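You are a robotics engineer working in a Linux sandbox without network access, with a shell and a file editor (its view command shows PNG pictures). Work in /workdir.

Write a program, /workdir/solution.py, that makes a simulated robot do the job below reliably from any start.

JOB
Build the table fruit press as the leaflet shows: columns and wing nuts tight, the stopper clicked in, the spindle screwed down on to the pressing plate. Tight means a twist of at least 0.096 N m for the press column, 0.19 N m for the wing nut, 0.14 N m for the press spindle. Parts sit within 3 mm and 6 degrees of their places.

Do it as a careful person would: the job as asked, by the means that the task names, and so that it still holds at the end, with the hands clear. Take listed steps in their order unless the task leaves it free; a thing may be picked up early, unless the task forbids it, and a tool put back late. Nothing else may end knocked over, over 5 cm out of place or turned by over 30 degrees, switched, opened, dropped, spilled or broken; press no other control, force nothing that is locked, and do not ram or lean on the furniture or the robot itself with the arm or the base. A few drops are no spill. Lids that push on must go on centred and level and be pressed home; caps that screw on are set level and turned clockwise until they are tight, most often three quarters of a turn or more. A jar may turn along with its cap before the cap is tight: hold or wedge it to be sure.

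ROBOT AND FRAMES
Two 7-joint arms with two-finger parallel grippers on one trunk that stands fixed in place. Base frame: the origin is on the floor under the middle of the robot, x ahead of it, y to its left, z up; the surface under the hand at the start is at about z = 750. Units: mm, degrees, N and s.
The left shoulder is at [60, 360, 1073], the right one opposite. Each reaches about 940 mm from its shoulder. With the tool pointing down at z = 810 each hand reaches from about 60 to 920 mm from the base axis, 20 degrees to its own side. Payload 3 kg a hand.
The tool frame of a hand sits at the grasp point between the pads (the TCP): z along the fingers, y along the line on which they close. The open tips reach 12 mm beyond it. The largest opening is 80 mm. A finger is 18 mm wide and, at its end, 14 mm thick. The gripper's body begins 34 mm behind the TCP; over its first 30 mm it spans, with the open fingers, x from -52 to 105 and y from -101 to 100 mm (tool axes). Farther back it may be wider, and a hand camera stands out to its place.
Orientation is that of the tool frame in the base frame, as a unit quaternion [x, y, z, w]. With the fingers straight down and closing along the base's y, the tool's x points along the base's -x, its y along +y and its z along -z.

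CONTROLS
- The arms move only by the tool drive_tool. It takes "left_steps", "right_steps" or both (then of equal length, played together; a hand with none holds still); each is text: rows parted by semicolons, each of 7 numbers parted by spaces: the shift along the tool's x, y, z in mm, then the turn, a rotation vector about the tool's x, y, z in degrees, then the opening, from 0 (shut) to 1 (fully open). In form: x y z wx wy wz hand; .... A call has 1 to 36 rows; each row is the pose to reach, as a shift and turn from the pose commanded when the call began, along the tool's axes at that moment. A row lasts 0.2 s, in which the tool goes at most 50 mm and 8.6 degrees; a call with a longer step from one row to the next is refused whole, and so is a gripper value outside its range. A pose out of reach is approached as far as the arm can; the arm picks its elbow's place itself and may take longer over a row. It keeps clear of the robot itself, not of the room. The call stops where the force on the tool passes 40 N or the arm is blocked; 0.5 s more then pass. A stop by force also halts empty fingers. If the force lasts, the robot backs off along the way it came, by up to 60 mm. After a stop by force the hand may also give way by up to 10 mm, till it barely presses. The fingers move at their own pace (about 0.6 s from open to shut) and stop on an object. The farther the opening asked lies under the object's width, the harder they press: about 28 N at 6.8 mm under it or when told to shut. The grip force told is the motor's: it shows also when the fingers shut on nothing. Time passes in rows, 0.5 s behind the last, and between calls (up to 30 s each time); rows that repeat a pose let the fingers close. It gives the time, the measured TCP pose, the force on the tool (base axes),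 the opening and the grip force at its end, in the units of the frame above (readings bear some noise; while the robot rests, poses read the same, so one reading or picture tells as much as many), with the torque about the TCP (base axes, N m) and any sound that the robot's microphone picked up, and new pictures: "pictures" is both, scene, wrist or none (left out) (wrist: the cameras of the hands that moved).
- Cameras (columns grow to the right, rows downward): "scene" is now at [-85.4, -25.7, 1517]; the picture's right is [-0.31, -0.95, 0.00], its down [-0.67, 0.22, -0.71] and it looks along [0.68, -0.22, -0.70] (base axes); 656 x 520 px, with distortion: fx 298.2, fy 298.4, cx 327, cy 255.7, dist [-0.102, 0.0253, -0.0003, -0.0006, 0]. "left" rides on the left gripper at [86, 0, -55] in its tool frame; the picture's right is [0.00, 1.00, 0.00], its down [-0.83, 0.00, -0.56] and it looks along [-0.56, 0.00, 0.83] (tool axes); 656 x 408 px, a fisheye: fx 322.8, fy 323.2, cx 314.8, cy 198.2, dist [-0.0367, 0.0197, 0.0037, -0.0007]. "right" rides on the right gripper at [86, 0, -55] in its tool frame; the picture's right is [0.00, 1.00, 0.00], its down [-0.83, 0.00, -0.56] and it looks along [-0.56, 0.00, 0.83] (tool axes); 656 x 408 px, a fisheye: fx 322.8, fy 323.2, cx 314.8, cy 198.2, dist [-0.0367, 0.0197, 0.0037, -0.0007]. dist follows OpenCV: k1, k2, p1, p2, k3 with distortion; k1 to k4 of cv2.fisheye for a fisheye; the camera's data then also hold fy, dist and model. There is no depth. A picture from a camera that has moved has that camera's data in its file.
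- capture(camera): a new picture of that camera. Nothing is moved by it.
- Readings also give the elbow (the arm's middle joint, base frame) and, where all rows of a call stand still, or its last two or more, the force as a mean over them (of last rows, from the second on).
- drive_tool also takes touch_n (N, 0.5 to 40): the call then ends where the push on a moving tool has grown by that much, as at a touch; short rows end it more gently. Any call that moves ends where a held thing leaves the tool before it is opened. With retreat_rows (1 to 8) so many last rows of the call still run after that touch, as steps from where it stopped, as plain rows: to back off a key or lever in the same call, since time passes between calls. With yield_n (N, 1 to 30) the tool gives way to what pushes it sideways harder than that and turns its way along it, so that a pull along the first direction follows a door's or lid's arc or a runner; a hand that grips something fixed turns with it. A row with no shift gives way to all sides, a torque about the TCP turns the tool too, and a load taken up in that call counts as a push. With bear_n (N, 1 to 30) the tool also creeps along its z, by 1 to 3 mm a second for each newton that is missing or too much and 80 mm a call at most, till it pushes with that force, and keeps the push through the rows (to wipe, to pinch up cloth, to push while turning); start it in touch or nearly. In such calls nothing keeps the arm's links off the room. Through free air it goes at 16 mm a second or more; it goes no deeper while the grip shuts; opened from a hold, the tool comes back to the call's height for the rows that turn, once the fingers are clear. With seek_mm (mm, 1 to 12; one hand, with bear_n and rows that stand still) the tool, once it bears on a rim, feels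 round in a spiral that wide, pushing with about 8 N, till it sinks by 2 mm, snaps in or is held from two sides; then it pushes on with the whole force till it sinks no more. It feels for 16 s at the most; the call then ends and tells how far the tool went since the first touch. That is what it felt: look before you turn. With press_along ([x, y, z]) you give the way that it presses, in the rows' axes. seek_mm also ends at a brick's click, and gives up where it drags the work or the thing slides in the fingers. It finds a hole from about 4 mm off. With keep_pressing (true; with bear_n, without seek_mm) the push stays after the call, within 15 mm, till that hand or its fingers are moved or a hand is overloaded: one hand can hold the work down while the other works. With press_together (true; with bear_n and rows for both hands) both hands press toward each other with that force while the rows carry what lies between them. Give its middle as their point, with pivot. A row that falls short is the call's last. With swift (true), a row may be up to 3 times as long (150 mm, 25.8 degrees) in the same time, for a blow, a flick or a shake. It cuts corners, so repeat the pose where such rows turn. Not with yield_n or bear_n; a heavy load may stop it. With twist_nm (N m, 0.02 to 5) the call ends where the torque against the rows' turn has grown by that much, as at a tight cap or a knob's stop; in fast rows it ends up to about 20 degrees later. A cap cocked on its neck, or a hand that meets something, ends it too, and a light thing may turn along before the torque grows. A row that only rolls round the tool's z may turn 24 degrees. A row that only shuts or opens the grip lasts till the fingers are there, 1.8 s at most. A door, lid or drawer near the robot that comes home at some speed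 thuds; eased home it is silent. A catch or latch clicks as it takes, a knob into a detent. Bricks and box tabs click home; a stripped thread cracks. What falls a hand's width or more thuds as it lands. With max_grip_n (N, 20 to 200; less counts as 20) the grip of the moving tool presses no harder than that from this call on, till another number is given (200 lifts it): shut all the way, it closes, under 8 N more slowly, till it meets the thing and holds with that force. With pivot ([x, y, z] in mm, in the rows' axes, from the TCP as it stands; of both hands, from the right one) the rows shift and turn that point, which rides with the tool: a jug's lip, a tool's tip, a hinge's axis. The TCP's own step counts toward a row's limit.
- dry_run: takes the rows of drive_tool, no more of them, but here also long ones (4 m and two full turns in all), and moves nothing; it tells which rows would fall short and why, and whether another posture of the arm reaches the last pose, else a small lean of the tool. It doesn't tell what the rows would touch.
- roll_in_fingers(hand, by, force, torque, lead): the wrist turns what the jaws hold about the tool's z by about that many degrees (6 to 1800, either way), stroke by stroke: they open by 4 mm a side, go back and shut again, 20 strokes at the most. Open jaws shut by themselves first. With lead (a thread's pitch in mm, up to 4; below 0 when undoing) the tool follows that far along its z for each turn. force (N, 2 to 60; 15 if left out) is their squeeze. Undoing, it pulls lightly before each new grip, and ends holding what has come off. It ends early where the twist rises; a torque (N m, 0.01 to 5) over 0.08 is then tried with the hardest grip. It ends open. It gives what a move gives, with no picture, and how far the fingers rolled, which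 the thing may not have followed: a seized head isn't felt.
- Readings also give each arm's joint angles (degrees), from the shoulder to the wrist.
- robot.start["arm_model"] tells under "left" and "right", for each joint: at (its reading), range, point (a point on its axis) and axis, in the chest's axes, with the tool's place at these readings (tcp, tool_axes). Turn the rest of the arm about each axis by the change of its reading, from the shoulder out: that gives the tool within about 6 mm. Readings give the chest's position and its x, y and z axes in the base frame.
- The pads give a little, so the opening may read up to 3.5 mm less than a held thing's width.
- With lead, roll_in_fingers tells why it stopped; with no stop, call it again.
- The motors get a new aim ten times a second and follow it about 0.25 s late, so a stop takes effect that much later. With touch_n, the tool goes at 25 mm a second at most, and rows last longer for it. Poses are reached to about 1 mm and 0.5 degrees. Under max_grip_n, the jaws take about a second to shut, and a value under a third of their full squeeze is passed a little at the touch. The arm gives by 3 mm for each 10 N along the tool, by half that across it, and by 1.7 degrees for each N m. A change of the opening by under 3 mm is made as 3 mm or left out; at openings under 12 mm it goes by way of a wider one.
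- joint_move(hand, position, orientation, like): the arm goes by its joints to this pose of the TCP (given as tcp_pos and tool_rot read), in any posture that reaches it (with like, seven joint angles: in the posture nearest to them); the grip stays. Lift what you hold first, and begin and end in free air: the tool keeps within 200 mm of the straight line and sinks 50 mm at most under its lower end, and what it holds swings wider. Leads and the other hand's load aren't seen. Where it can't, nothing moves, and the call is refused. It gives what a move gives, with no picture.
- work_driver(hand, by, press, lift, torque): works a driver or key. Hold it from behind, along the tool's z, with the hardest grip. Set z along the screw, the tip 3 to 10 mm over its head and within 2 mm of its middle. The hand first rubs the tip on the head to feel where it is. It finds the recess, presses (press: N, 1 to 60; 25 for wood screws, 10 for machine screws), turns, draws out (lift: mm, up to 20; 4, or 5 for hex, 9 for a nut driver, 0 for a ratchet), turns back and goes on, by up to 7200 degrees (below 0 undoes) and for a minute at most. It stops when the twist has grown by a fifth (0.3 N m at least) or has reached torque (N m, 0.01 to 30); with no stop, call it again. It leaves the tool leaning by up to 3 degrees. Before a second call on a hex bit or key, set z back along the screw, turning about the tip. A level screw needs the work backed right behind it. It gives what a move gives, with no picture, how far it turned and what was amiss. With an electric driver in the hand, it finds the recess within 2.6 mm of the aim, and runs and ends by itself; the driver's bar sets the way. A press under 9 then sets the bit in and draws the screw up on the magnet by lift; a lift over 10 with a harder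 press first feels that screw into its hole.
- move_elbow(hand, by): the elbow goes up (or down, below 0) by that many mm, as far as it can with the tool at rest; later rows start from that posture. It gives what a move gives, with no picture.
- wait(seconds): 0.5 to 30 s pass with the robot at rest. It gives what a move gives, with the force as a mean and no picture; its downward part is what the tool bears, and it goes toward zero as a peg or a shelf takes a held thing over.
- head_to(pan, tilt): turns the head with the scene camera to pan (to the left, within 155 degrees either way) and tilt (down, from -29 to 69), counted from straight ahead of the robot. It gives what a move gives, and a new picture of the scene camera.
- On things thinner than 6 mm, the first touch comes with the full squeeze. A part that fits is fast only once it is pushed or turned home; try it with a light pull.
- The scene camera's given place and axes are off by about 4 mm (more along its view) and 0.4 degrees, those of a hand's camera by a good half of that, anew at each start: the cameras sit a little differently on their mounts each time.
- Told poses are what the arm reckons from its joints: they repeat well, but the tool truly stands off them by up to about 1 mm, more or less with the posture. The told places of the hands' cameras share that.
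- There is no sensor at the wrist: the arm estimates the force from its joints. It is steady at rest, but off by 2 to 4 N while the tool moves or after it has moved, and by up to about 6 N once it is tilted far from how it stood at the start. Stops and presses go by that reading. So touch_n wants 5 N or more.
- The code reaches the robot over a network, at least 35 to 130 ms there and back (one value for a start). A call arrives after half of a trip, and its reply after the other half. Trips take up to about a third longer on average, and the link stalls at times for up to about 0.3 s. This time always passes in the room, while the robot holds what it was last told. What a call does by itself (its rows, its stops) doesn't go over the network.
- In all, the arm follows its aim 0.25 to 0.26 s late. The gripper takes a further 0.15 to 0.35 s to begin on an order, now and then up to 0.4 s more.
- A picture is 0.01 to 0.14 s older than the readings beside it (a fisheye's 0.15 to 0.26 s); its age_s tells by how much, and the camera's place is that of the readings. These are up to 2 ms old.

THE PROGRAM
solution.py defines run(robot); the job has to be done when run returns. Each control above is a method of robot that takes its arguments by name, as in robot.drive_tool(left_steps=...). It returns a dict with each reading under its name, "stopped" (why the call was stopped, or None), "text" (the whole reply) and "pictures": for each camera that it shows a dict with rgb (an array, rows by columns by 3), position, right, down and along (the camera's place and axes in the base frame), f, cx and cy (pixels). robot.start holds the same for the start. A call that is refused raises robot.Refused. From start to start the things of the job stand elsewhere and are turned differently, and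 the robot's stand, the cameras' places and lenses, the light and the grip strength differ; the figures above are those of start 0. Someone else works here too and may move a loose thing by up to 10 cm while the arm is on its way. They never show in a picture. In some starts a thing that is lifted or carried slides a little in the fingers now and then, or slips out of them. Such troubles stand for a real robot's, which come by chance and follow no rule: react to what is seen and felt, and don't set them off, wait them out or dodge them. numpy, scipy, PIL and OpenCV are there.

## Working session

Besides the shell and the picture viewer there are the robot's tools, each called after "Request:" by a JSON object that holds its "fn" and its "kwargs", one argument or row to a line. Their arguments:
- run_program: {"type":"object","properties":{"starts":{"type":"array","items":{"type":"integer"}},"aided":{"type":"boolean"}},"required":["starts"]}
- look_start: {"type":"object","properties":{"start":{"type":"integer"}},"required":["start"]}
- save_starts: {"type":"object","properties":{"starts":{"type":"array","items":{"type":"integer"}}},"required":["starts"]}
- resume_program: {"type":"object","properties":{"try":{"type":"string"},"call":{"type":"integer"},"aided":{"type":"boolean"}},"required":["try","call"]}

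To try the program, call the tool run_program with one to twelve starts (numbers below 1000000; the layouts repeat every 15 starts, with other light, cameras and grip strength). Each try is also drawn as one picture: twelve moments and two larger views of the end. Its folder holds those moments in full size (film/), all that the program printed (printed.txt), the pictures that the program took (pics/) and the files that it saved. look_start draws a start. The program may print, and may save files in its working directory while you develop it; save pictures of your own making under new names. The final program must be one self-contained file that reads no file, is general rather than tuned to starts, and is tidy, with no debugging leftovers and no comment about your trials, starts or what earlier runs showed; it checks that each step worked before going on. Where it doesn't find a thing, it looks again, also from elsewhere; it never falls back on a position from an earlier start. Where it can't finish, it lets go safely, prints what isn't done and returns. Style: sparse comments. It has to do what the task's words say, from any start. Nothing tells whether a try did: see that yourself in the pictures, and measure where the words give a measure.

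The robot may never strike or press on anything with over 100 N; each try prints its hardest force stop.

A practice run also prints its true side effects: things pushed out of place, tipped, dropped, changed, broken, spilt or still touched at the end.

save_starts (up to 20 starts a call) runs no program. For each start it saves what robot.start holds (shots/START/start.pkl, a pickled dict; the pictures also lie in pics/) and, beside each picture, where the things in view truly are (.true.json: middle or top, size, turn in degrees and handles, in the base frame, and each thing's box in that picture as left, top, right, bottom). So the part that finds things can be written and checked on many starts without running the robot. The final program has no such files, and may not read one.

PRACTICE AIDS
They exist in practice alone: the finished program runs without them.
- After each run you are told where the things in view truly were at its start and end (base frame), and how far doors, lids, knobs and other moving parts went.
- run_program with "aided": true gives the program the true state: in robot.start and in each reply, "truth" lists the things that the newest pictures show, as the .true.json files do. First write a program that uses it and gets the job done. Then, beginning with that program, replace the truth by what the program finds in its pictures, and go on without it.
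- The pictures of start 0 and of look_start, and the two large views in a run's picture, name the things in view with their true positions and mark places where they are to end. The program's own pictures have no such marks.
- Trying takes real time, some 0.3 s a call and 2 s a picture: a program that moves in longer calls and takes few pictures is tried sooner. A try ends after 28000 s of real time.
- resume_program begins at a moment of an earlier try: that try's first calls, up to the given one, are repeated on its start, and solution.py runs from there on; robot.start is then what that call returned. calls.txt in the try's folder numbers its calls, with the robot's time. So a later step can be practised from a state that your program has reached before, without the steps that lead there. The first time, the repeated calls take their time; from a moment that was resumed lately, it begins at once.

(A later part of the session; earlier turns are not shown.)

```bash
cd /workdir && sed -n 860,1290p dev/sol.py
```

```text
          Grip((0, 0, 19.2), Z, 38.4, 2, rough=True)],
         seats=[(frame((-71, 0, 18.5)), 5.8)], stands=[(frame((-90, -190, 5.3)), 7)], rounded=True),
    Kind('column', COLUMN, [(LEVEL, 0), (SIDEWAYS, 360)],
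         [Grip((0, 0, 94), None, 15.7), Grip((0, 0, 75), None, 15.7, rough=True)],
         seats=[(frame((0, y, 40)), 9.5) for y in (-105, 105)], stands=[(pin, 8) for pin in PINS],
         rounded=True, thread=Thread(4, 1050, 0.06, 0.25, 270, 25), least=0.18),
    Kind('slat', SLAT, [(turn(Y, 90), 180), (SIDEWAYS, 180), (LEVEL, 180)],
         [Grip((0, 0, 78), X, 8.4)] + [Grip((0, 0, z), axis, width, (92 - z) / 20, rough=True)
                                       for z in (76, 66, 44) for axis, width in ((X, 8.4), (Y, 22.6))]
         + [Grip((0, y, 79), X, 8.4, 3, rough=True, lean=40) for y in (-4.5, 4.5)],
         seats=[(moved(pocket, 24 * Z), 16) for pocket in POCKETS], stands=[(slot, 13.5) for slot in SLOTS], least=0.34),
    Kind('hoop', HOOP, [(LEVEL, 180)],
         [Grip((x, 0, 13), Y, 13.6) for x in (-70, 70)]
         + [Grip(53 * heading(a) + 13 * Z, heading(a), 15.5, 2, rough=True) for a in (45, 90, 135, 225, 270, 315)],
         seats=[(frame((0, 0, 93)), 16)], least=0.3),
    Kind('plate', PLATE, [(LEVEL, 0), (turn(X, 107), 360)],
         [Grip((0, 0, 84), None, 27.8), Grip((0, 0, 90), None, 27.8, 0.5), Grip((0, 0, 55), None, 27.8, 1, rough=True)],
         seats=[(frame((0, 0, 24)), 16)], rounded=True, least=0.3),
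    Kind('bar', BAR, [(LEVEL, 180), (turn(Y, 90), 360)],
         [Grip((0, 0, 13), X, 30), Grip((0, 25, 9), Z, 18, 2, rough=True)]
         + [Grip((0, y, 13), X, 30, abs(y) / 30, rough=abs(y) > 80) for y in (-100, -72, 72, 100)],
         seats=[(frame((0, 0, 133)), 30)], least=0.4),
    Kind('nut', NUT, [(LEVEL, 180), (turn(X, 124), 360), *[(SIDEWAYS @ turn(Z, a), 360) for a in (-19, 19)]],
         [Grip((0, 0, 10.7), Y, 16.1), Grip((0, 0, 14.5), X, 38.4, 1, rough=True, level=11)]
         + [Grip((x, 0, 11), turn(Y, -1.3 * x) @ X, 27.5, rough=True, level=30, lean=10) for x in (-5.5, 5.5)]
         + [Grip((x, 0, 17), Y, 3.5, 3, rough=True) for x in (-18.5, 18.5)],
         seats=[(frame((0, y, 157.7)), 5.3) for y in (-105, 105)], thread=Thread(6.7, 2190, 0.22, 0.45, 180, 51)),
    Kind('spindle', SPINDLE, [(turn(X, 86), 360), (turn(X, 180), 180)],
         [Grip((0, 0, 72), Y, 19.5)] + [Grip((0, 0, z), None, 11.5, (44 - z) / 9, rough=True) for z in (44, 38, 28, 18)]
         + [Grip((x, 0, 71.7), axis, 9.6, 3, rough=True) for x in (-28, 28) for axis in (Y, Z)],
         seats=[(frame((0, 0, 136)), 19)], stands=[(frame((-15, -305, 2)), 24)],
         thread=Thread(13, 1400, 0.18, 0.45, 180, 32, 22), least=0.28))}


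# ---------------------------------------------------------------- the table top

@functools.lru_cache(48)
def footprint(shape, pose_bytes):
    """The top of a shape, in tenths of a millimetre, as pieces of a height map."""
    pose, patches = np.frombuffer(pose_bytes).reshape(4, 4), []
    for points, planes in zip(shape.pieces, shape.planes @ inverse(pose)):
        cells = carry(pose, points)[:, :2] - Relief.CORNER
        low = np.clip(cells.min(0) - 5, 0, Relief.SIZE).astype(int)
        high = np.clip(cells.max(0) + 6, 0, Relief.SIZE).astype(int)
        x, y = (np.arange(low[k], high[k], dtype=np.float32) + Relief.CORNER[k] for k in (0, 1))
        top, bottom = np.inf, -np.inf
        for a, b, c, d in np.unique(planes, axis=0).tolist():
            level = -(a * x[:, None] + b * y + d) / (c if abs(c) > 1e-4 else 1e-4)
            top, bottom = (np.minimum(top, level), bottom) if c > -1e-4 else (top, np.maximum(bottom, level))
        patches.append((np.s_[low[0]:high[0], low[1]:high[1]], np.where(top >= bottom, 10 * top + 0.5, 0).astype(np.int16)))
    return patches


class Relief:
    """A height map of things, which can be read with the things widened or narrowed."""
    CORNER, SIZE = (370, -920), (830, 1640)

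    def __init__(self, things):
        self.maps = {0: np.zeros(self.SIZE, np.int16)}
        for thing in things:
            for cells, top in footprint(thing.shape, thing.pose.tobytes()):
                np.maximum(self.maps[0][cells], top, out=self.maps[0][cells])

    def height(self, points, widen=0):
        if widen not in self.maps:
            form = cv2.MORPH_ELLIPSE if abs(widen) < 10 else cv2.MORPH_RECT
            kernel = cv2.getStructuringElement(form, (2 * abs(widen) + 1,) * 2)
            self.maps[widen] = (cv2.dilate if widen > 0 else cv2.erode)(self.maps[0], kernel)
        x, y = (np.clip(points[..., k] - (self.CORNER[k] - 0.5), 0, self.SIZE[k] - 1).astype(np.int32) for k in (0, 1))
        return self.maps[widen].take(x * self.SIZE[1] + y) * np.float32(0.1)

    def rise(self, points, widen=0):
        """How far the points have to rise to be clear."""
        return (self.height(points, widen) - points[..., 2]).max(-1)


def oddness(views, table, skipped, points):
    """How thickly unexplained edges lie about each point, in the views that show it against the table."""
    levels = [np.full(len(points), np.nan)]
    for view in views:
        uv, distance = view.project(points), norm(points - view.eye, axis=1)
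        bare = view.cover(table, 0) & ~view.hidden & ~view.cover(skipped, 2)
        shown = view.inside(uv, 12) & bare[view.cell(uv)] & (distance < 480)
        dense = cv2.GaussianBlur((view.strange & bare).astype(np.float32), (0, 0), 9)
        levels.append(np.where(shown, np.minimum(dense[view.cell(uv)], 0.1), np.nan))
    count = np.isfinite(levels).sum(0)
    return (np.nansum(np.sqrt(levels), 0) / (count + 0.5)) ** 2


def attitudes(kind, at, ground, odd):
    """How a part may be turned that rests near a point; if `odd`, when it leans on something."""
    if odd:
        return [turn(Z, yaw) @ turn(X, lean) @ turn(Z, roll) for yaw in range(0, 360, 15) for lean in range(18, 163, 18)
                for roll in range(0, 1 if kind.rounded else 180, 45)]
    radius, leans = kind.shape.radius, [LEVEL]
    around = np.array([heading(a) for a in range(0, 360, 30)])
    slope = np.clip(ground.height(at + 0.8 * radius * around), at[2] - 14, at[2] + 14) @ around
    if norm(slope) > 8:
        leans += [turn(unit(np.cross(slope, Z)), share * np.degrees(12 / radius)) for share in (0.4, 0.8, 1.2)]
    return [lean @ turn(Z, yaw) @ rest for rest, period in kind.rests for lean in leans for yaw in range(0, max(period, 1), 12)]


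def guesses(shape, at, rots, views, ground):
    """For each attitude, the likeliest pose near a point with the shape on the ground; the best first."""
    step = 1.2 + shape.radius / 17
    shifts, found = grid(*[step * np.arange(-7, 8)] * 2), []
    for rot in rots:
        pose = frame(at - rot @ shape.middle, rot)
        points = carry(pose, shape.points[::len(shape.points) // 80 + 1])
        rise = ground.rise(points + shifts[:, None], -3)
        scores = sweep(shape, moved(pose, np.median(rise) * Z), shifts + np.outer(rise - np.median(rise), Z), views, 0.7 * step)
        best = scores.argmax()
        found.append((scores[best], moved(pose, shifts[best] + rise[best] * Z)))
    return sorted(found, key=lambda guess: -guess[0])


def anneal(shape, pose, views, ground):
    """The likeliest pose near this one with the shape on the ground, leaning or not, by a shrinking cloud of tries."""
    chance, scatter = np.random.default_rng(0), np.diag([4.0, 4, 1, 11, 11, 8]) ** 2
    for blur in np.geomspace(2 + shape.radius / 30, 0.5, 16):
        changes, middle = chance.multivariate_normal(np.zeros(6), scatter, 400), carry(pose, shape.middle)
        rise = ground.rise(displaced(carry(pose, shape.points[::len(shape.points) // 250 + 1]), changes, middle), -1)
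        changes[:, 2] += rise - np.clip(rise, -2, 1.5)
        best = changes[np.argsort(-sweep(shape, pose, changes, views, blur, 200))[:40]]
        scatter = (scatter + best.T @ best / len(best)) / 2
        pose = frame(middle) @ nudge(best.mean(0)) @ frame(-middle) @ pose
    return pose


def nearest_rest(kind, rest, down):
    """A way to rest, spun about the part's axis to come nearest to how it rests now."""
    return max((rest @ turn(Z, a) for a in range(0, 360, 3 if kind.rounded else 180)), key=lambda rot: -rot[2] @ down)


def rested(kind, pose, ground):
    """The nearest pose in which a part lies on level ground."""
    down = downward(pose)
    rest = max((nearest_rest(kind, rest, down) for rest, _ in kind.rests), key=lambda rot: -rot[2] @ down)
    pose = spun(pose, between(-rest[2], down), 1, kind.shape.middle)
    return moved(pose, ground.rise(carry(pose, kind.shape.points), -2) * Z)


def settle(kind, pose, views, things, spread, rough=True):
    """Fits a part. Gives the agreement and the pose."""
    shape = kind.shape
    pivot = frame(carry(pose, shape.middle), turn(Z, bearing(pose[:3, 2])))
    if rough:
        pose = fit(shape, pose, views, things, spread, pivot, (7, 5, 4, 3))
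        if not kind.rounded and tilt(pose) < 30:
            pose = slide(shape, [spun(pose, Z, a) for a in range(0, 180, 5)], np.zeros((1, 3)), views, 1.2)
    pose = fit(shape, pose, views, things, spread, pivot, (4, 3, 2, 2) if rough else (2, 2))
    taken = any(norm(carry(pose, shape.middle) - thing.middle) < 9 for thing in things if thing.shape is shape)
    return 0 if taken else agreement(shape, pose, views, things), pose


def propped(shape, pose, things):
    """Whether a shape touches something that stands above the ground under it."""
    points = carry(pose, shape.points)
    heights = Relief(things).height(points, 2)
    return ((heights > points[:, 2] - 1.5) & (heights > heights.min() + 2)).any()


def polish(kind, pose, views, things, ground):
    """Fits a part as lying level and, in doubt, as leaning."""
    shape = kind.shape
    best = settle(kind, rested(kind, pose, ground), views, things, (4, 4, 0.01, 4 if shape is SPINDLE else 0.01, 0.01, 10))
    if best[0] < kind.least + 0.05 or shape is SPINDLE or np.ptp(ground.height(carry(best[1], shape.points))) > 1:
        for start in (pose, best[1]):
            score, found = settle(kind, anneal(shape, start, views, ground), views, things, (2, 2, 2, 3, 3, 3), False)
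            price = 0.01 if shape is SPINDLE else 0.04 if propped(shape, found, things) else 0.15
            best = best_of([best, (score - price, found)])
    score, pose = best
    rise = ground.rise(carry(pose, shape.points), -2)
    return score * (ground.height(carry(pose, shape.middle)) > 0), moved(pose, rise * Z) if abs(rise) < 2.5 else pose


def wedged(kind, pose, things):
    """The poses in which a part, with its head where it is, points into a hole near its foot."""
    head = carry(pose, kind.grips[0].point)
    mouths = [carry(thing.pose @ local, depth * Z) for thing in things
              for local, depth in {BASE: kind.seats, BOARD: kind.stands}.get(thing.shape, ())]
    leans = [between(pose[:3, 2], head - mouth) for mouth in mouths if norm(mouth - pose[:3, 3]) < 40]
    return [frame(head, turn(lean, 1)) @ frame(-head) @ pose for lean in leans if 3 < norm(lean) < 40]


def oddities(views, things, ground, shape, near):
    """The places where unexplained edges lie thickest, on all the table or near a point."""
    points = grid(np.arange(380, 1150, 5), np.arange(-890, 690, 5))
    points[:, 2] = ground.height(points, 6)
    points = points[(points[:, 2] > 0) & (Relief([t for t in things if t.shape is LEAFLET]).height(points, 12) == 0)]
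    if near is not None:
        points = points[norm((points - near)[:, :2], axis=1) < 160]
    skipped = [thing for thing in things if isinstance(thing, Part) and (near is None or not thing.done)]
    heat, found = oddness(views, [thing for thing in things if thing.shape is TABLE], skipped, points + 8 * Z), []
    while len(found) < 14 and heat.max(initial=0) > 0.004:
        at = points[heat.argmax()]
        for _ in range(3):
            close = norm((points - at)[:, :2], axis=1) < 1.2 * shape.radius
            at = heat[close] ** 2 @ points[close] / (heat[close] ** 2).sum()
        heat[heat.argmax()] = 0
        heat[norm((points - at)[:, :2], axis=1) < 8 + 0.6 * shape.radius] = 0
        found.append(np.r_[at[:2], ground.height(at)])
    return found


def locate(kind, views, things, near=None, hints=()):
    """How well the views show a part that is not among the things, and in which pose."""
    for view in views:
        view.explain(things)
    shape, best = kind.shape, (0, None)
    ground = Relief([thing for thing in things if not isinstance(thing, Part) or thing.done])
    for hint in hints:
        sunk = ground.rise(carry(hint, shape.points), -2)
        if abs(sunk) > 3:
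            best = best_of([best, settle(kind, hint, views, things, (1.5, 1.5, 1, 2, 2, 4))])
        if sunk <= 3:
            best = best_of([best, polish(kind, hint, views, things, ground)])
    peaks = oddities(views, things, ground, shape, near)
    likeliest = [] if near is None else peaks[:2] + sorted(peaks[2:], key=lambda at: norm(at - near))[:1]
    for at, odd in [(at, False) for at in peaks] + [(at, True) for at in likeliest]:
        if best[0] > kind.least + 0.09:
            break
        sharp = sorted((view for view in views if view.shows(at + 8 * Z)), key=lambda view: norm(view.eye - at))[:4]
        for score, pose in guesses(shape, at, attitudes(kind, at, ground, odd), sharp, ground)[:3]:
            if score > 0.5 * kind.least and best[0] < kind.least + 0.15:
                best = best_of([best, polish(kind, pose, sharp, things, ground)])
    rivals = wedged(kind, best[1], things) if best[0] > 0 and near is not None else []
    return best_of([best] + [settle(kind, pose, views, things, (1.5, 1.5, 1.5, 2, 2, 3), False) for pose in rivals])


# ---------------------------------------------------------------- planning

Grasp = collections.namedtuple('Grasp', 'pose opening width short cost rough')
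Goal = collections.namedtuple('Goal', 'host local depth cost')
Leg = collections.namedtuple('Leg', 'cost arm grasp source goal')
BACK = frame(-35 * Z)


def skin(low, high, step):
    """Points on the faces of a box."""
    lines = [np.linspace(a, b, int(np.ceil((b - a) / step)) + 1) for a, b in zip(low, high)]
    points = np.stack(np.meshgrid(*lines), -1).reshape(-1, 3)
    return points[(np.isclose(points, low) | np.isclose(points, high)).any(1)]


BODY = np.concatenate([skin(piece.min(0), piece.max(0), 17) for piece in PALM.pieces + CAMERA.pieces])
TIP = np.concatenate([skin((-9, 0, -7), (9, 14, 12), 6.4)] + [
    skin((-10, inner, z), (10, outer, z), 10) for z, inner, outer in ((-13, 2, 18), (-19, 4, 22), (-25, 5, 26), (-32, 8, 26))])
FACE = skin((-7, 0, -4.5), (7, 0, 10.5), 1.3)
BOWL = np.array([turn(Z, a) @ turn(Y, lean) @ -Z for lean, step in ((0, 360), (30, 60), (58, 36), (85, 30))
                 for a in range(0, 360, step)])


def tips(gap):
    return carry(np.array(fingers(gap)), TIP).reshape(-1, 3)


def meets(shape, points, margin=0):
    points = points[((points > shape.points.min(0) - 2) & (points < shape.points.max(0) + 2)).all(1)]
    return ((shape.planes[..., :3] @ points.T + shape.planes[..., 3:]).max(1) < margin).any()


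def holds(shape, grasp):
    """Whether both pads meet the part, and nothing else of the hand does."""
    coming = np.concatenate([np.r_[tips(grasp.opening), BODY] - back * Z for back in (0, 12, 24)])
    pads = [carry(grasp.pose @ finger, FACE) for finger in fingers(grasp.width - 4)]
    return (all(meets(shape, pad) for pad in pads) and not meets(shape, carry(grasp.pose, coming), 1.5)
            and not meets(shape, carry(grasp.pose, tips(grasp.width + 1.5))))


@functools.lru_cache(12)
def grasps(kind, down):
    """The ways to take a part that rests with this direction of it downward, as tool poses in its frame; the best first."""
    found, down, lying = [], unit(np.array(down)), abs(down[2]) < 0.9
    for grip, sign, skew in itertools.product(kind.grips, (1, -1), (0, -8, 8, -16, 16)):
        y = sign * (grip.axis if grip.axis is not None else unit(np.cross(Z, down)) if lying else Y)
        if abs(dot(y, down)) < np.sin(np.radians(grip.level)):
            y = turn(down, skew) @ unit(y - dot(y, down) * down)
        elif skew:
            continue
        below = unit(down - dot(down, y) * y)
        low = (kind.shape.points @ down).max() - grip.point @ down < 35
        for pitch in np.arange(-180, 180, 7.5):
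            z = turn(y, pitch) @ (unit(y[2] * y - Z) if abs(y[2]) < 0.5 else below)
            if dot(z, down) < np.cos(np.radians(grip.lean)) or abs(dot(y, down)) > 0.65:
                continue
            for short, spare in itertools.product((0, 2, 4, 6, 7.5, 9) if low or lying else (0, 3), (12, 7)):
                pose = frame(grip.point - short * below - 3 * z, np.array([np.cross(y, z), y, z]).T)
                cost = grip.cost + 0.1 * short + (short / 7) ** 4 + 0.8 * (spare < 12) + abs(skew) / 6
                rough = grip.rough or bool(kind.thread and (pitch or short))
                found.append(Grasp(pose, grip.width + spare, grip.width, short, cost, rough))
    return sorted((grasp for grasp in found if holds(kind.shape, grasp)), key=lambda grasp: grasp.cost)


def crowding(balls, relief, widen):
    """How far an arm's links have to rise to be clear."""
    return relief.rise(balls[..., None, :] + GIRTH[:, None, None] * BOWL, widen).max(-1)


def strain(arm, tools, relief, lift=0):
    """What tool poses cost the arm: infinite where it can't take them, also when lifted or drawn back."""
    far, bend, roll, balls = arm.posture(tools)
    raised = tools.copy()
    raised[:, 2, 3] += lift
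    far = np.maximum(far, arm.posture(raised)[0])
    cost = (np.degrees(np.arccos(np.clip(-tools[:, 2, 2], -1, 1))) / 35) ** 2 + abs(roll) / 900
    for value, easy, scale, most in ((far, 690, 22, 716), (bend, 5, 18, 34), (abs(roll), 135, 16, 158)):
        cost += np.where(value < most, (np.maximum(value - easy, 0) / scale) ** 2, np.inf)
    for pose, price in arm.shunned:
        alike = (tools[:, :3, :3] * pose[:3, :3]).sum((1, 2)) > 2.9
        cost += price * alike * (norm(tools[:, :3, 3] - pose[:3, 3], axis=1) < 45)
    for back, widen, margin, price in ((0, 12, 10, np.inf), (35, 12, 10, np.inf), (10, 35, 25, 1.5)):
        live = np.flatnonzero(np.isfinite(cost))
        drawn = balls[live] - back * tools[live, None, :3, 2]
        near = relief.rise(drawn, 92) > -82
        cost[live[near]] += np.where(crowding(drawn[near], relief, widen) > -margin, price, 0)
    return cost


def passes(arm, joints, goals, relief):
    """How many of the goals an arm gets to from these joint angles, within their ranges and clear of things."""
    start, (low, high) = arm.chain(joints)[0], arm.model['range'].T
    for count, goal in enumerate(goals):
        for joints, balls in arm.follow(joints, arm.steps(start, [goal], 25, 6) + [goal]):
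            if min(*joints - low, *high - joints) < 1 or crowding(balls, relief, 12) > -5:
                return count
        start = goal
    return len(goals)


def charge(cost, tools, relief, checks):
    """Adds to the cost of each pose at which points of the hand come too near to things."""
    for points, widen, margin, price in checks:
        live = np.flatnonzero(np.isfinite(cost))
        for some in np.array_split(live, len(live) * len(points) // 100000 + 1):
            cost[some] += np.where(relief.rise(carry(tools[some], points), widen) > -margin, price, 0)
    return cost


def sight(relief, targets, tools):
    """Whether the way from each target to the hand's camera is free."""
    way = carry(tools, LENS[None, :3, 3]) - targets[:, None]
    return relief.rise(targets[:, None] + way * np.linspace(0.08, 0.8, 19)[:, None]) < 0


def prices(arm, options, poses, wanted, relief, lift):
    """The cost of holding a part with each grasp at each pose, for the wanted pairs."""
    table = np.full((len(options), len(poses)), np.inf)
    hands, lift = np.array([option.pose for option in options]), np.broadcast_to(lift, len(poses))
    wanted = wanted & (hands[:, :3, 2] @ -poses[:, 2, :3].T > np.cos(np.radians(MOST_LEAN)))
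    sizes = np.array([(option.opening, option.width) for option in options])
    for opening, width in np.unique(sizes, axis=0):
        rows, columns = np.nonzero(wanted & (sizes == (opening, width)).all(1)[:, None])
        near = np.r_[tips(opening), tips(width)[::3]]
        checks = ((BODY[::11], 9, 5, np.inf), (near[::9], 2, 1, np.inf), (near, 2, 1, np.inf), (BODY, 9, 5, np.inf),
                  (carry(BACK, near[::3]), 5, 1, np.inf), (carry(BACK, BODY), 9, 5, np.inf),
                  (near[::2], 5, 1, 0.6), (BODY[::3], 18, 12, 0.6))
        for first in range(0, len(rows), 5000):
            row, column = rows[first:first + 5000], columns[first:first + 5000]
            tools = poses[column] @ hands[row]
            cost = charge(strain(arm, tools, relief, lift[column]), tools, relief, checks)
            table[row, column] = cost + 0.4 * ~sight(relief, poses[column, :3, 3] + 25 * Z, moved_up(tools, 25))
    return table


def moved_up(poses, by):
    return frame(by * Z) @ poses


def legs(arms, kind, sources, goals, here, there):
    """For each of the poses in which a part may rest, the cheapest way to one of the goals, or None."""
    every = grasps(kind, tuple(downward(sources[0]).round(3))) if goals else []
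    best, least = [None] * len(sources), np.full(len(sources), 1e6)
    sources, targets = np.array(sources), np.array([goal.host.pose @ goal.local for goal in goals])
    final, onward = np.array([goal.host.shape is BASE for goal in goals]), np.array([goal.cost for goal in goals])
    for first, arm in itertools.product(range(0, len(every), 200), arms):
        options, lift = every[first:first + 200], np.where(final, 90, 30)
        allowed = ~np.outer([option.rough for option in options], final)
        take = np.add.outer([option.cost for option in options], norm(sources[:, :3, 3] - arm.pose[:3, 3], axis=1) / 1200)
        if len(sources) < 50:
            take += prices(arm, options, sources, allowed.any(1)[:, None] & (take + onward.min() < least), here, 30)
            leave = onward + prices(arm, options, targets, allowed & (onward < (least - take).max(1)[:, None]), there, lift)
        else:
            leave = onward + prices(arm, options, targets, allowed, there, lift)
            take += prices(arm, options, sources, take + leave.min(1)[:, None] < least, here, 30)
        total = take + leave.min(1)[:, None]
        for source, option in enumerate(total.argmin(0)):
            if total[option, source] < least[source]:
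                least[source] = total[option, source]
                best[source] = Leg(least[source], arm, options[option], sources[source], goals[leave[option].argmin()])
    return best


def takings(part):
    """The poses in which a part may be gripped as if it stood so, each with a cost."""
    if part.kind.rounded:
        return [(spun(part.pose, Z, a), 0) for a in range(0, 360, 15)]
    if part.shape is SLAT:
        flipped = spun(part.pose, X if abs(part.pose[2, 0]) > 0.7 else Y, 180, SLAT.middle)
        return [(pose, 0) for pose in (part.pose, flipped) if pose[2, 2] > -0.25]
    skews = (0, -4, 4, -8, 8, -11, 11, -14, 14) if part.shape is BAR else (0,)
    return [(spun(part.pose, Y, a, (0, 0, 13)), abs(a) / 4) for a in skews]


def on_one_wing(part):
    return part.shape is NUT and abs(part.pose[2, 2]) < 0.3 and abs(part.pose[2, 0]) < 0.6


def places(kind, host, holes, others):
    """Goals at those of the seats or stands that are empty."""
    step = 15 if kind.rounded or kind.thread else 180
    return [Goal(host, spun(local, Z, a), depth, 0) for local, depth in holes for a in range(0, 360, step)
            if all(norm((host.pose @ local - thing.pose)[:3, 3]) > 15 for thing in others if thing.shape is kind.shape)]


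def stands(kind, board, things):
    """Goals at those stands that no part is in the way of."""
    loose = Relief([thing for thing in things if isinstance(thing, Part)])
    return [goal for goal in places(kind, board, kind.stands, things)
            if not loose.height(carry(board.pose @ goal.local, kind.shape.points[::7]), 5).any()]


def spots(kind, rest, board, relief, near):
    """Goals on bare, flat ground."""
    shape, found = kind.shape, []
    cloud = np.concatenate([scale * (shape.points[::len(shape.points) // 70 + 1] - shape.middle) for scale in (1, 0.6, 0.2)])
    centres = grid(np.arange(-122, 160, 35), np.arange(-490, 491, 35))
    for yaw in range(0, 360, 30):
        rot = turn(Z, yaw) @ rest
        points = carry(board.pose, centres[:, None] + cloud @ rot.T)
        top = relief.height(points, 12).max(1)
```

```bash
cd /workdir && sed -n 1290,1700p dev/sol.py
```

```text
        top = relief.height(points, 12).max(1)
        flat = (top - relief.height(points, -6).min(1) < 0.7) & (abs(top - board.pose[2, 3] + 6) < 7)
        costs = norm((points.mean(1) - near)[:, :2], axis=1) / 400
        costs += sum(0.5 * (relief.height(points, widen).max(1) > top + 13) for widen in (22, 40))
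        costs += sum(0.8 * (relief.height(points, -margin).min(1) == 0) for margin in (60, 105, 150))
        for centre, level, cost in zip(centres[flat], top[flat] - board.pose[2, 3], costs[flat]):
            pose = at_height(frame(centre - rot @ shape.middle, rot), level - (shape.points @ rot[2]).min())
            found.append(Goal(board, pose, 0, cost))
    return found


def leaning(kind, goals, down):
    """The goals, and the same with the part let go while it still leans towards how it rested before."""
    found = list(goals)
    if goals and not goals[0].depth:
        first = goals[0].local
        way, points = between(downward(first), down), kind.shape.points
        for angle in {min(most, norm(way)) for most in (12, 24, 34)}:
            if angle > 1:
                lean = spun(np.eye(4), unit(way), -angle, kind.shape.middle)
                rise = frame((carry(first, points)[:, 2].min() - carry(first @ lean, points)[:, 2].min()) * Z)
                found += [goal._replace(local=rise @ goal.local @ lean, cost=goal.cost + (angle / 19) ** 2) for goal in goals]
    return found


def route(arms, part, base, board, now, later, direct=True, away_from=None):
    """The first leg of the cheapest way to a seat, by way of stands or bare ground if need be.

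    The things stand as in `now` for that leg and as in `later` for those after it.
    """
    def apart(stop):
        points = carry(board.pose @ stop.local, kind.shape.points[::5])
        return ((away_from is None or norm((points - away_from)[:, :2], axis=1).min() > 115)
                and (not stop.depth or norm((board.pose @ stop.local)[:2, 3] - part.middle[:2]) > 8))

    sources, extras = zip(*takings(part))
    kind, down = part.kind, downward(sources[0])
    here, there, both = Relief(now), Relief(later), Relief(now + later)
    rests = [LEVEL] if kind.shape in (HOOP, PLATE, BAR, NUT) else []
    lying = [nearest_rest(kind, rest, down) for rest, _ in kind.rests if abs(rest[2, 2]) < 0.9 and (not rests or down[2] > -0.7)]
    rests += sorted(lying, key=lambda rot: rot[2] @ down)[:1]
    stations = [functools.partial(stands, kind, board, now + later)] * bool(kind.stands) + [
        functools.partial(spots, kind, nearest_rest(kind, rest, down), board, both, part.middle) for rest in rests]
    onward = places(kind, base, kind.seats, later)
    goals, best = onward if direct else [], None
    for relays, station in enumerate([list] + stations):
        stops = station()
        if stops:
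            ways = legs(arms, kind, [board.pose @ stop.local for stop in stops], onward, there, there)
            stops = [stop._replace(cost=stop.cost + way.cost + 3) for stop, way in zip(stops, ways) if way]
            stops.sort(key=lambda stop: stop.cost)
            goals = leaning(kind, list(filter(apart, stops))[:700], down)
            onward = onward + leaning(kind, stops[:700], down)
        for leg, extra in zip(legs(arms, kind, sources, goals, here, here), extras):
            too_loose = leg and leg.goal.host is base and extra > 1
            if leg and not too_loose and (not best or leg.cost + extra < best.cost):
                best = leg._replace(cost=leg.cost + extra)
        if best and best.cost < 10 + 2.5 * relays:
            break
        goals = []
    return best


def slides(arms, part, relief):
    """The shifts by which a part can slide to where a hand gets at it, each with its cost; the best first."""
    points, lying = carry(part.pose, part.shape.points[::3]), rested(part.kind, part.pose, relief)
    options, found, ends = grasps(part.kind, tuple(downward(lying).round(3))), [], []
    for angle, far in itertools.product(range(0, 360, 15), (20, 30, 45, 65, 90, 130)):
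        shift = far * heading(bearing(part.pose[:3, 2]) + angle)
        rises = relief.rise(points + np.linspace(0, 1, 14)[:, None, None] * shift, -1)
        end = carry(moved(lying, shift), part.shape.points[::3])
        rolls = part.shape in (COLUMN, STOPPER, SPINDLE) and tilt(part.pose) > 45 and abs(wrap(angle, 180)) > 30
        if rises.max() < max(rises[0], 0) + 2 and relief.height(end, -6).all():
            uneven, by_edge = np.ptp(relief.height(end)) > 1, not relief.height(end, -60).all()
            found.append((abs(far - 60) / 50 + 3 * rolls + 2 * uneven + 6 * by_edge, shift))
            ends.append(moved(lying, shift + relief.rise(end, -1) * Z))
    if not found or not options:
        return []
    tables = np.array([prices(arm, options, np.array(ends), True, relief, 30) for arm in arms])
    grips = (tables + [[option.cost] for option in options]).min((0, 1))
    return sorted(((cost + grip, shift) for (cost, shift), grip in zip(found, grips) if grip < np.inf), key=lambda one: one[0])


def draw_out(arms, part, relief):
    """How shut fingers on top of a part can slide it into the open: the arm and its two poses, or None."""
    tops, tools, found = part.middle + grid(*[np.arange(-24, 25, 2)] * 2), [], [(np.inf, None)]
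    tops[:, 2] = Relief([part]).height(tops, -1)
    top = tops[np.argmax(tops[:, 2] - 0.5 * norm((tops - part.middle)[:, :2], axis=1))]
    for yaw, lean, way in itertools.product(range(0, 360, 15), (0, 12, 24, 36, 48), (X, -X, Y, -Y)):
        rot = turn(Z, yaw) @ DOWN @ turn(way, lean)
        tools.append(frame(top - rot @ (np.sign(-rot[2].round(3)) * (9, 14, 12)), rot))
    checks = [(tips(0), 1, 0.5, np.inf), (BODY, 9, 5, np.inf), (carry(BACK, BODY), 9, 5, np.inf), (BODY[::3], 18, 12, 0.6)]
    for (cost, shift), arm in itertools.product(slides(arms, part, relief)[:25], arms):
        for share in np.linspace(0, 1, 5):
            way = frame(share * shift) @ tools
            cost = charge(cost + strain(arm, way, relief) / 5, way, relief, checks)
        found.append((cost.min(), (arm, tools[cost.argmin()], way[cost.argmin()])))
    return min(found, key=lambda one: one[0])[1]


def viewpoint(arm, target, distance, relief, earlier):
    """The best pose, and its cost, from which the hand's camera sees a point other than as in the earlier views."""
    tools, costs = [], []
    for yaw, lean, farther in itertools.product(range(0, 360, 15), (0, 17, 34), (1, 1.2, 1.5)):
        rot = turn(Z, yaw) @ turn(Y, lean) @ DOWN
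        along = rot @ LENS[:3, 2]
        tools.append(frame(target - farther * distance * along - rot @ LENS[:3, 3], rot))
        angles = [norm(between(unit(target - view.eye), along)) for view in earlier]
        costs.append(4 * (farther - 1) + 4 * sum(max(0, 1 - angle / 50) + (angle < 8) for angle in angles))
    tools = np.array(tools)
    costs += strain(arm, tools, relief) + abs(arm.posture(tools)[2] - arm.posture(arm.aim)[2]) / 250
    costs += 3 * ~sight(relief, np.tile(target + 4 * Z, (len(tools), 1)), tools)
    costs = charge(costs, tools, relief, [(np.r_[tips(80), BODY][::2], 22, 18, np.inf)])
    return costs.min(), tools[costs.argmin()]


def overpass(arm, start, goal, relief, points):
    """The two corners of a way up, across and down that keeps the points clear of things."""
    level = max(start[2, 3], goal[2, 3])
    poses = np.array([at_height(start, level)] + arm.steps(at_height(start, level), [at_height(goal, level)], 20, 8))
    cloud = carry(poses, points)
    rise = max(0, relief.rise(cloud, 22).max() + 18, crowding(arm.posture(poses)[3], relief, 35).max() + 25)
    if norm((goal - start)[:2, 3]) > 60:
        rise = max(rise, 868 - cloud[..., 2].min())
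    return [arm.in_reach(at_height(pose, level + rise)) for pose in (start, goal)]


# ---------------------------------------------------------------- the job

SURVEY = {'right': [(170, -20), (130, -190), (130, -360), (20, -470), (-90, -350), (-90, -190), (-130, -20)],
          'left': [(-50, 280), (-100, 150), (130, 130), (130, 330), (-50, 300)]}
PECKS = [(0, 0), (0, 1.3), (0, -1.3), (1.2, 0), (-1.2, 0), (1.2, 1.5), (-1.2, 1.5), (-1.2, -1.5), (1.2, -1.5),
         (0, 2.8), (0, -2.8)]
SPIRAL = [0.56 * np.sqrt(k) * heading(137.5 * k)[:2] for k in range(20)]
DROOP = 0.15  # How far a load may sag, for each millimetre that it reaches beyond the fingers.
PATIENCE = 2400  # Seconds after which no new try is begun.


class Job:
    def __init__(self, robot):
        self.robot = robot
        self.right, self.left = self.arms = Arm(robot, 'right'), Arm(robot, 'left')
        self.base, self.board, self.leaflet = None, None, Thing(LEAFLET, None)
        self.fixed, self.parts = [], []

    def things(self, *but):
        return [thing for thing in self.fixed + self.parts if thing.pose is not None and thing not in but]

    # Moving and looking

    def park(self, arm):
        if norm((arm.pose - arm.home)[:3, 3]) > 30:
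            self.go(arm, arm.home, arm.opening)

    def go(self, arm, goal, opening, then=()):
        """Goes up, across and down, as high as the things on the way ask for, in a posture that also suits what follows."""
        points = np.r_[tips(max(opening, arm.opening, arm.gap)), BODY][::2]
        if arm.load:
            held = carry(arm.hold, arm.load.shape.points[::3])
            points = np.r_[points, held + DROOP * np.outer(norm(held[:, :2], axis=1), Z)]
        pace, relief = (45, 15) if arm.load else (70, 19), Relief(self.things())
        for unwound in (False, True):
            if unwound or not arm.load and not arm.elbow_is_up():
                arm.unwind()
            up, over = overpass(arm, arm.aim, goal, relief, points)
            way = [up, over, goal, *then]
            if passes(arm, arm.joints, way, relief) < len(way) or not arm.can_pass(way):
                continue
            rising = arm.steps(arm.aim, [up, up], *pace) if up[2, 3] > arm.aim[2, 3] + 2 else []
            poses = arm.steps(up, [over, over, goal] if over[2, 3] > goal[2, 3] + 2 else [goal], *pace) + [goal] * 2
            if arm.drive(rising + poses, [arm.opening] * len(rising) + [opening] * len(poses), 8, swift=True):
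                miss = inverse(arm.aim) @ arm.pose
                arm.aim = arm.aim @ nudge(0.5 * np.r_[miss[:3, 3], rotvec(miss[:3, :3])])
                return
            if arm.stopped:
                arm.shift(25 * Z)
                break
        arm.shun(goal)
        raise Trouble('the %s arm did not get there' % arm.side)

    def travel(self, arm, goal, opening, then=()):
        self.park(self.left if arm is self.right else self.right)
        self.go(arm, goal, opening, then)

    def look(self, target, count=1, distance=200, arms=None, earlier=()):
        """Views of a point from several sides."""
        views, relief = [], Relief(self.things())
        for _ in range(count):
            choices = [(*viewpoint(arm, target, distance, relief, [*earlier, *views]), arm) for arm in arms or self.arms]
            cost, pose, arm = min(choices, key=lambda one: one[0] + norm((one[1] - one[2].pose)[:3, 3]) / 300)
            if np.isfinite(cost):
                self.travel(arm, pose, 80)
                views.append(arm.view())
        return views

    def survey(self, arm, earlier=()):
        views = []
        for x, y in SURVEY[arm.side]:
            target = carry(self.board.pose, (x, y, 8))
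            near = [view for view in [*earlier, *views] if norm(view.project(target) - view.centre) < 60]
            views += self.look(target, 1, 250, [arm], near)
        return views

    # Finding things

    def lay_out(self, board):
        """Puts down what the kit has at set places on its board."""
        self.board = Thing(BOARD, board)
        self.fixed = [self.base, self.board, self.leaflet, Thing(LABEL, board), Thing(TABLE, board @ frame((-174, 0, -12)))]
        homes = {'column': PINS[:2], 'slat': SLOTS[::-1], 'bar': [RISERS], 'nut': [None] * 2}
        self.parts = [Part(kind, None if home is None else board @ home)
                      for kind in KINDS.values() for home in homes.get(kind.name, [None])]

    def find_bench(self):
        picture = self.robot.start['pictures']['scene']
        for pan in (-10, -35, 15, None):
            scene = View(picture)
            at, score = red_disc(scene, 795)
            if score > 0.5:
                break
            if pan is None:
                raise Trouble('the base of the press is not in sight')
            for arm in self.arms:
                self.park(arm)
            picture = self.robot.head_to(pan=pan, tilt=45)['pictures']['scene']
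        self.base = Thing(BASE, frame((*at[:2], 762)))
        self.lay_out(self.base.pose)
        self.measure_leaflet(self.base.pose @ frame((265, 0, -12)), [scene], 24,
                             grid(np.arange(-70, 71, 10), np.arange(-400, 401, 10)), 8)

    def measure_leaflet(self, pose, views, degrees, shifts, blur):
        others = self.things(self.leaflet)
        for view in views:
            view.explain(others)
        pose = slide(LEAFLET, [spun(pose, Z, a) for a in range(-degrees, degrees + 1, 3)], shifts, views, blur)
        self.leaflet.pose = fit(LEAFLET, pose, views, others, (15, 15, 0.1, 0.1, 0.1, 4), pose, (10, 8, 6, 4, 3))

    def measure_base(self):
        """Finds the base and the mounting error of the right hand's camera together."""
        views = []
        for _ in range(3):
            views += self.look(carry(self.base.pose, 30 * Z), 4, 235, [self.right], views)
            find_fingers(views)
            for view in views:
                view.explain([])
            turns = [spun(self.base.pose, Z, a) for a in range(-8, 9, 4)]
            pose = slide(BASE, turns, grid(*[np.arange(-40, 41, 4)] * 2), views, 4)
            spread = (10, 10, 8, 0.01, 0.01, 5)
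            pose = fit(BASE, pose, views, [], spread, pose, (8, 6, 4), None, 500)
            pose = fit(BASE, pose, views, [], spread, pose, (4, 3, 3, 2, 2), LENS_SPREAD, 500)
            if agreement(BASE, pose, views, []) > 0.2:
                self.base = Thing(BASE, pose)
                self.lay_out(pose)
                return self.right.calibrate(views)
        raise Trouble('the base of the press is not clear to see')

    def take_stock(self):
        self.find_bench()
        views = self.measure_base() + self.survey(self.right)
        board = self.board.pose
        self.lay_out(fit(BOARD, board, views, self.things(self.board), (1.5, 1.5, 0.01, 0.01, 0.01, 1), board, most=800))
        lefts = self.survey(self.left)
        find_fingers(lefts)
        board = self.board.pose
        seen = fit(BOARD, board, lefts, self.things(self.board), (0.5, 0.5, 0.3, 0.01, 0.01, 0.1), board,
                   (6, 4, 3, 2, 2), LENS_SPREAD, 800)
        views += self.left.calibrate(lefts, board @ inverse(seen))
        self.measure_leaflet(self.leaflet.pose, views, 6, grid(np.arange(-70, 71, 5), np.arange(-30, 31, 5)), 5)
        for name in ('hoop', 'plate', 'spindle', 'nut', 'stopper'):
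            for part in self.of_kind(name):
                score, pose = locate(part.kind, views, self.things())
                part.pose = pose if score > 0.6 * part.kind.least else None
                if score < part.kind.least + 0.03:
                    self.attempt(self.find, part)

    def of_kind(self, name):
        return [part for part in self.parts if part.kind.name == name]

    def find(self, part):
        """Looks closely at a part where it was last, and else searches the table for it."""
        kind, surveys, found = part.kind, [], [(0, None, [])]
        if part.pose is not None:
            part.last_seen, part.hints = part.middle, [*part.hints, part.pose]
        part.in_stand, last = False, part.last_seen
        for search in range(4):
            near = last
            if search % 2 or last is None:
                surveys += self.survey(self.right, surveys) + self.survey(self.left, surveys)
                pose = locate(kind, surveys[-12:], self.things(part))[1]
                near = None if pose is None else carry(pose, kind.shape.middle)
            if near is not None:
                found.append(self.close_in(part, near))
            score, pose, views = best_of(found)
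            if score > kind.least * (1 - 0.13 * search):
                part.pose, part.views, part.hints = pose, views, []
                part.seat = self.seat_under(part)
                return
        part.pose = None
        raise Trouble('it is not to be found')

    def close_in(self, part, near):
        """How well close views show a part near a point, less a little for the way that it has come; its pose; the views."""
        kind, views, hints = part.kind, [], part.hints
        for _ in range(3):
            views = views[-2:] + self.look(near, 2, earlier=views)
            score, pose = locate(kind, views, self.things(part), near, hints)
            middle = near if pose is None else carry(pose, kind.shape.middle)
            score -= 0 if part.last_seen is None else min(norm(middle - part.last_seen) / 3000, 0.04)
            elsewhere = score > 0.7 * kind.least and norm(middle - near) > 30
            if not elsewhere and (score > kind.least + 0.05 or len(views) > 2):
                break
            if score > 0.7 * kind.least:
                near, hints = middle, [*part.hints, pose]
        return score, pose, views

    def seat_under(self, part):
        """The free seat in which a part stands, if any."""
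        goals = places(part.kind, self.base, part.kind.seats, self.things(part))
        return next((goal for goal in goals if norm((self.base.pose @ goal.local - part.pose)[:2, 3]) < 3
                     and abs(rotvec((inverse(self.base.pose @ goal.local) @ part.pose)[:3, :3])[2]) < 9
                     and self.sits(part, goal, False)), None)

    def sits(self, part, goal, home):
        """Whether a part's pose is that of its seat: right home, or else on the way there."""
        seat, kind = self.base.pose @ goal.local, part.kind
        height, lean = (part.pose - seat)[2, 3] + kind.travel, norm(between(part.pose[:3, 2], seat[:3, 2]))
        turned = 0 if kind.rounded or kind.thread else wrap(bearing(part.pose[:3, 0]) - bearing(seat[:3, 0]), 180)
        slack = 0 if home else kind.travel + 1 + 3 * (kind.shape is STOPPER)
        return (-3.5 < height < 2.2 + slack and lean < (4.5 if home or not slack > 1 else 12) and abs(turned) < 5
                and norm((part.pose - seat)[:2, 3]) < (2.5 if home else 4))

    def inspect(self, part, views):
        """Sets the pose of a part that was put in its seat to what the views show; tells whether they show it."""
        seat, kind = self.base.pose @ part.seat.local, part.kind
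        pose = frame((*seat[:2, 3], part.pose[2, 3]), turn(Z, bearing(part.pose[:3, 0])))
        rivals = [pose] + [spun(pose, heading(a), lean) for lean in (5, 10, 18) for a in range(0, 360, 45)]
        if not kind.rounded:
            rivals += [spun(pose, Z, a) for a in (range(-90, 90, 5) if kind.thread else range(-20, 21, 4))]
        if part.shape is BAR:
            rivals += [spun(pose, Z, a, (0, y, 0)) for a in range(-24, 25) for y in (-105, 105)]
        rises, others = np.outer(np.arange(-6, part.seat.depth + 8, 1.5), Z), self.things(part)
        for view in views:
            view.explain(others)
        fits = [fit(part.shape, start, views, others, (0.5, 0.5, 2, 1.5, 1.5, 3), frame(pose[:3, 3]), (5, 3, 2, 2))
                for start in (pose, slide(part.shape, rivals, rises, views, 0.8))]
        score, found = best_of((agreement(part.shape, one, views, others) - price, one) for one, price in zip(fits, (0, 0.06)))
        seen = score > min(0.5 * kind.least, 0.12) and (found - seat)[2, 3] > -3 - kind.travel
        part.pose = found if seen else pose
        return seen

    # Carrying parts

    def plan(self, part, later=None, **options):
        """The next leg for a part, one that the arm is known to get through."""
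        now, leg, shunned = self.things(part), None, [list(arm.shunned) for arm in self.arms]
        for _ in range(8):
            leg = route(self.arms, part, self.base, self.board, now, later or now, **options)
            snag = leg and self.rehearse(leg, Relief(now))
            if snag is None:
                break
            leg.arm.shun(snag, 30)
            leg = None
        self.right.shunned, self.left.shunned = shunned
        return leg

    def rehearse(self, leg, relief):
        """The end of a leg that the arm would not get to, if any. It is unwound where that helps."""
        arm = leg.arm
        self.park(self.left if arm is self.right else self.right)
        take, leave = leg.source @ leg.grasp.pose, leg.goal.host.pose @ leg.goal.local @ leg.grasp.pose
        way = [*overpass(arm, arm.aim, take @ BACK, relief, BODY[::4]), take @ BACK, take,
               *overpass(arm, take, leave, relief, BODY[::4]), leave, arm.in_reach(leave @ BACK)]
        if not arm.elbow_is_up() or passes(arm, arm.joints, way, relief) < len(way):
            count = 1 + passes(arm, READY, way[1:], relief)
            if count < len(way):
                return leave if count > 4 else take
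            arm.unwind()
        return None if arm.can_pass(way[1:]) else leave if arm.can_pass(way[1:5]) else take

    def pick(self, part, leg):
        arm, grasp = leg.arm, leg.grasp
        taking = inverse(part.pose) @ leg.source @ grasp.pose
        self.travel(arm, part.pose @ taking @ BACK, grasp.opening, [part.pose @ taking])
        view, others = arm.view(), self.things(part)
        spread = (1.5, 1.5, 0.01, 1.5, 1.5, 2) if part.in_stand else (2, 2, 0.01, 0.01, 0.01, 4)
        reaches = (14, 10, 7, 4, 3, 2) if part.in_stand else (6, 4, 3, 2)
        pose = fit(part.shape, part.pose, [view] + part.views, others, spread, frame(part.pose[:3, 3]), reaches)
        if not view.still_shows(Thing(part.shape, pose), others) and norm(part.middle - part.doubted) > 4:
            part.doubted = part.middle
            raise Trouble('it is no longer where it was')
        part.pose, tool = pose, pose @ taking
        self.lower_round(arm, tool, grasp)
        arm.shut(grasp.width - 6 if grasp.rough else 80)
        askew = arm.stopped or not -4 < arm.gap - grasp.width < 2.5
        if askew:
            arm.shun(tool)
            if arm.stopped or not (grasp.rough and part.shape in (NUT, STOPPER) and 2 < arm.gap < grasp.opening - 1):
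                arm.fingers(grasp.opening)
                raise Trouble('the fingers did not shut on it')
            grasp = grasp._replace(width=arm.gap)
        slip = inverse(arm.pose) @ tool
        arm.hold = nudge(np.r_[slip[:3, 3] * [1, 0, 1], rotvec(slip[:3, :3]) * Y]) @ inverse(grasp.pose)
        arm.load, arm.grasp, arm.first_hold = part, grasp, arm.hold
        part.pose, part.hints, part.views = None, [pose], []
        part.in_stand, part.fast, part.proof = False, False, 0
        arm.shift(24 * Z, step=12)
        if askew:
            raise Trouble('it turned in the fingers')

    def lower_round(self, arm, tool, grasp):
        """Brings the open fingers to a pose; for a low grip, down to just over the ground."""
```

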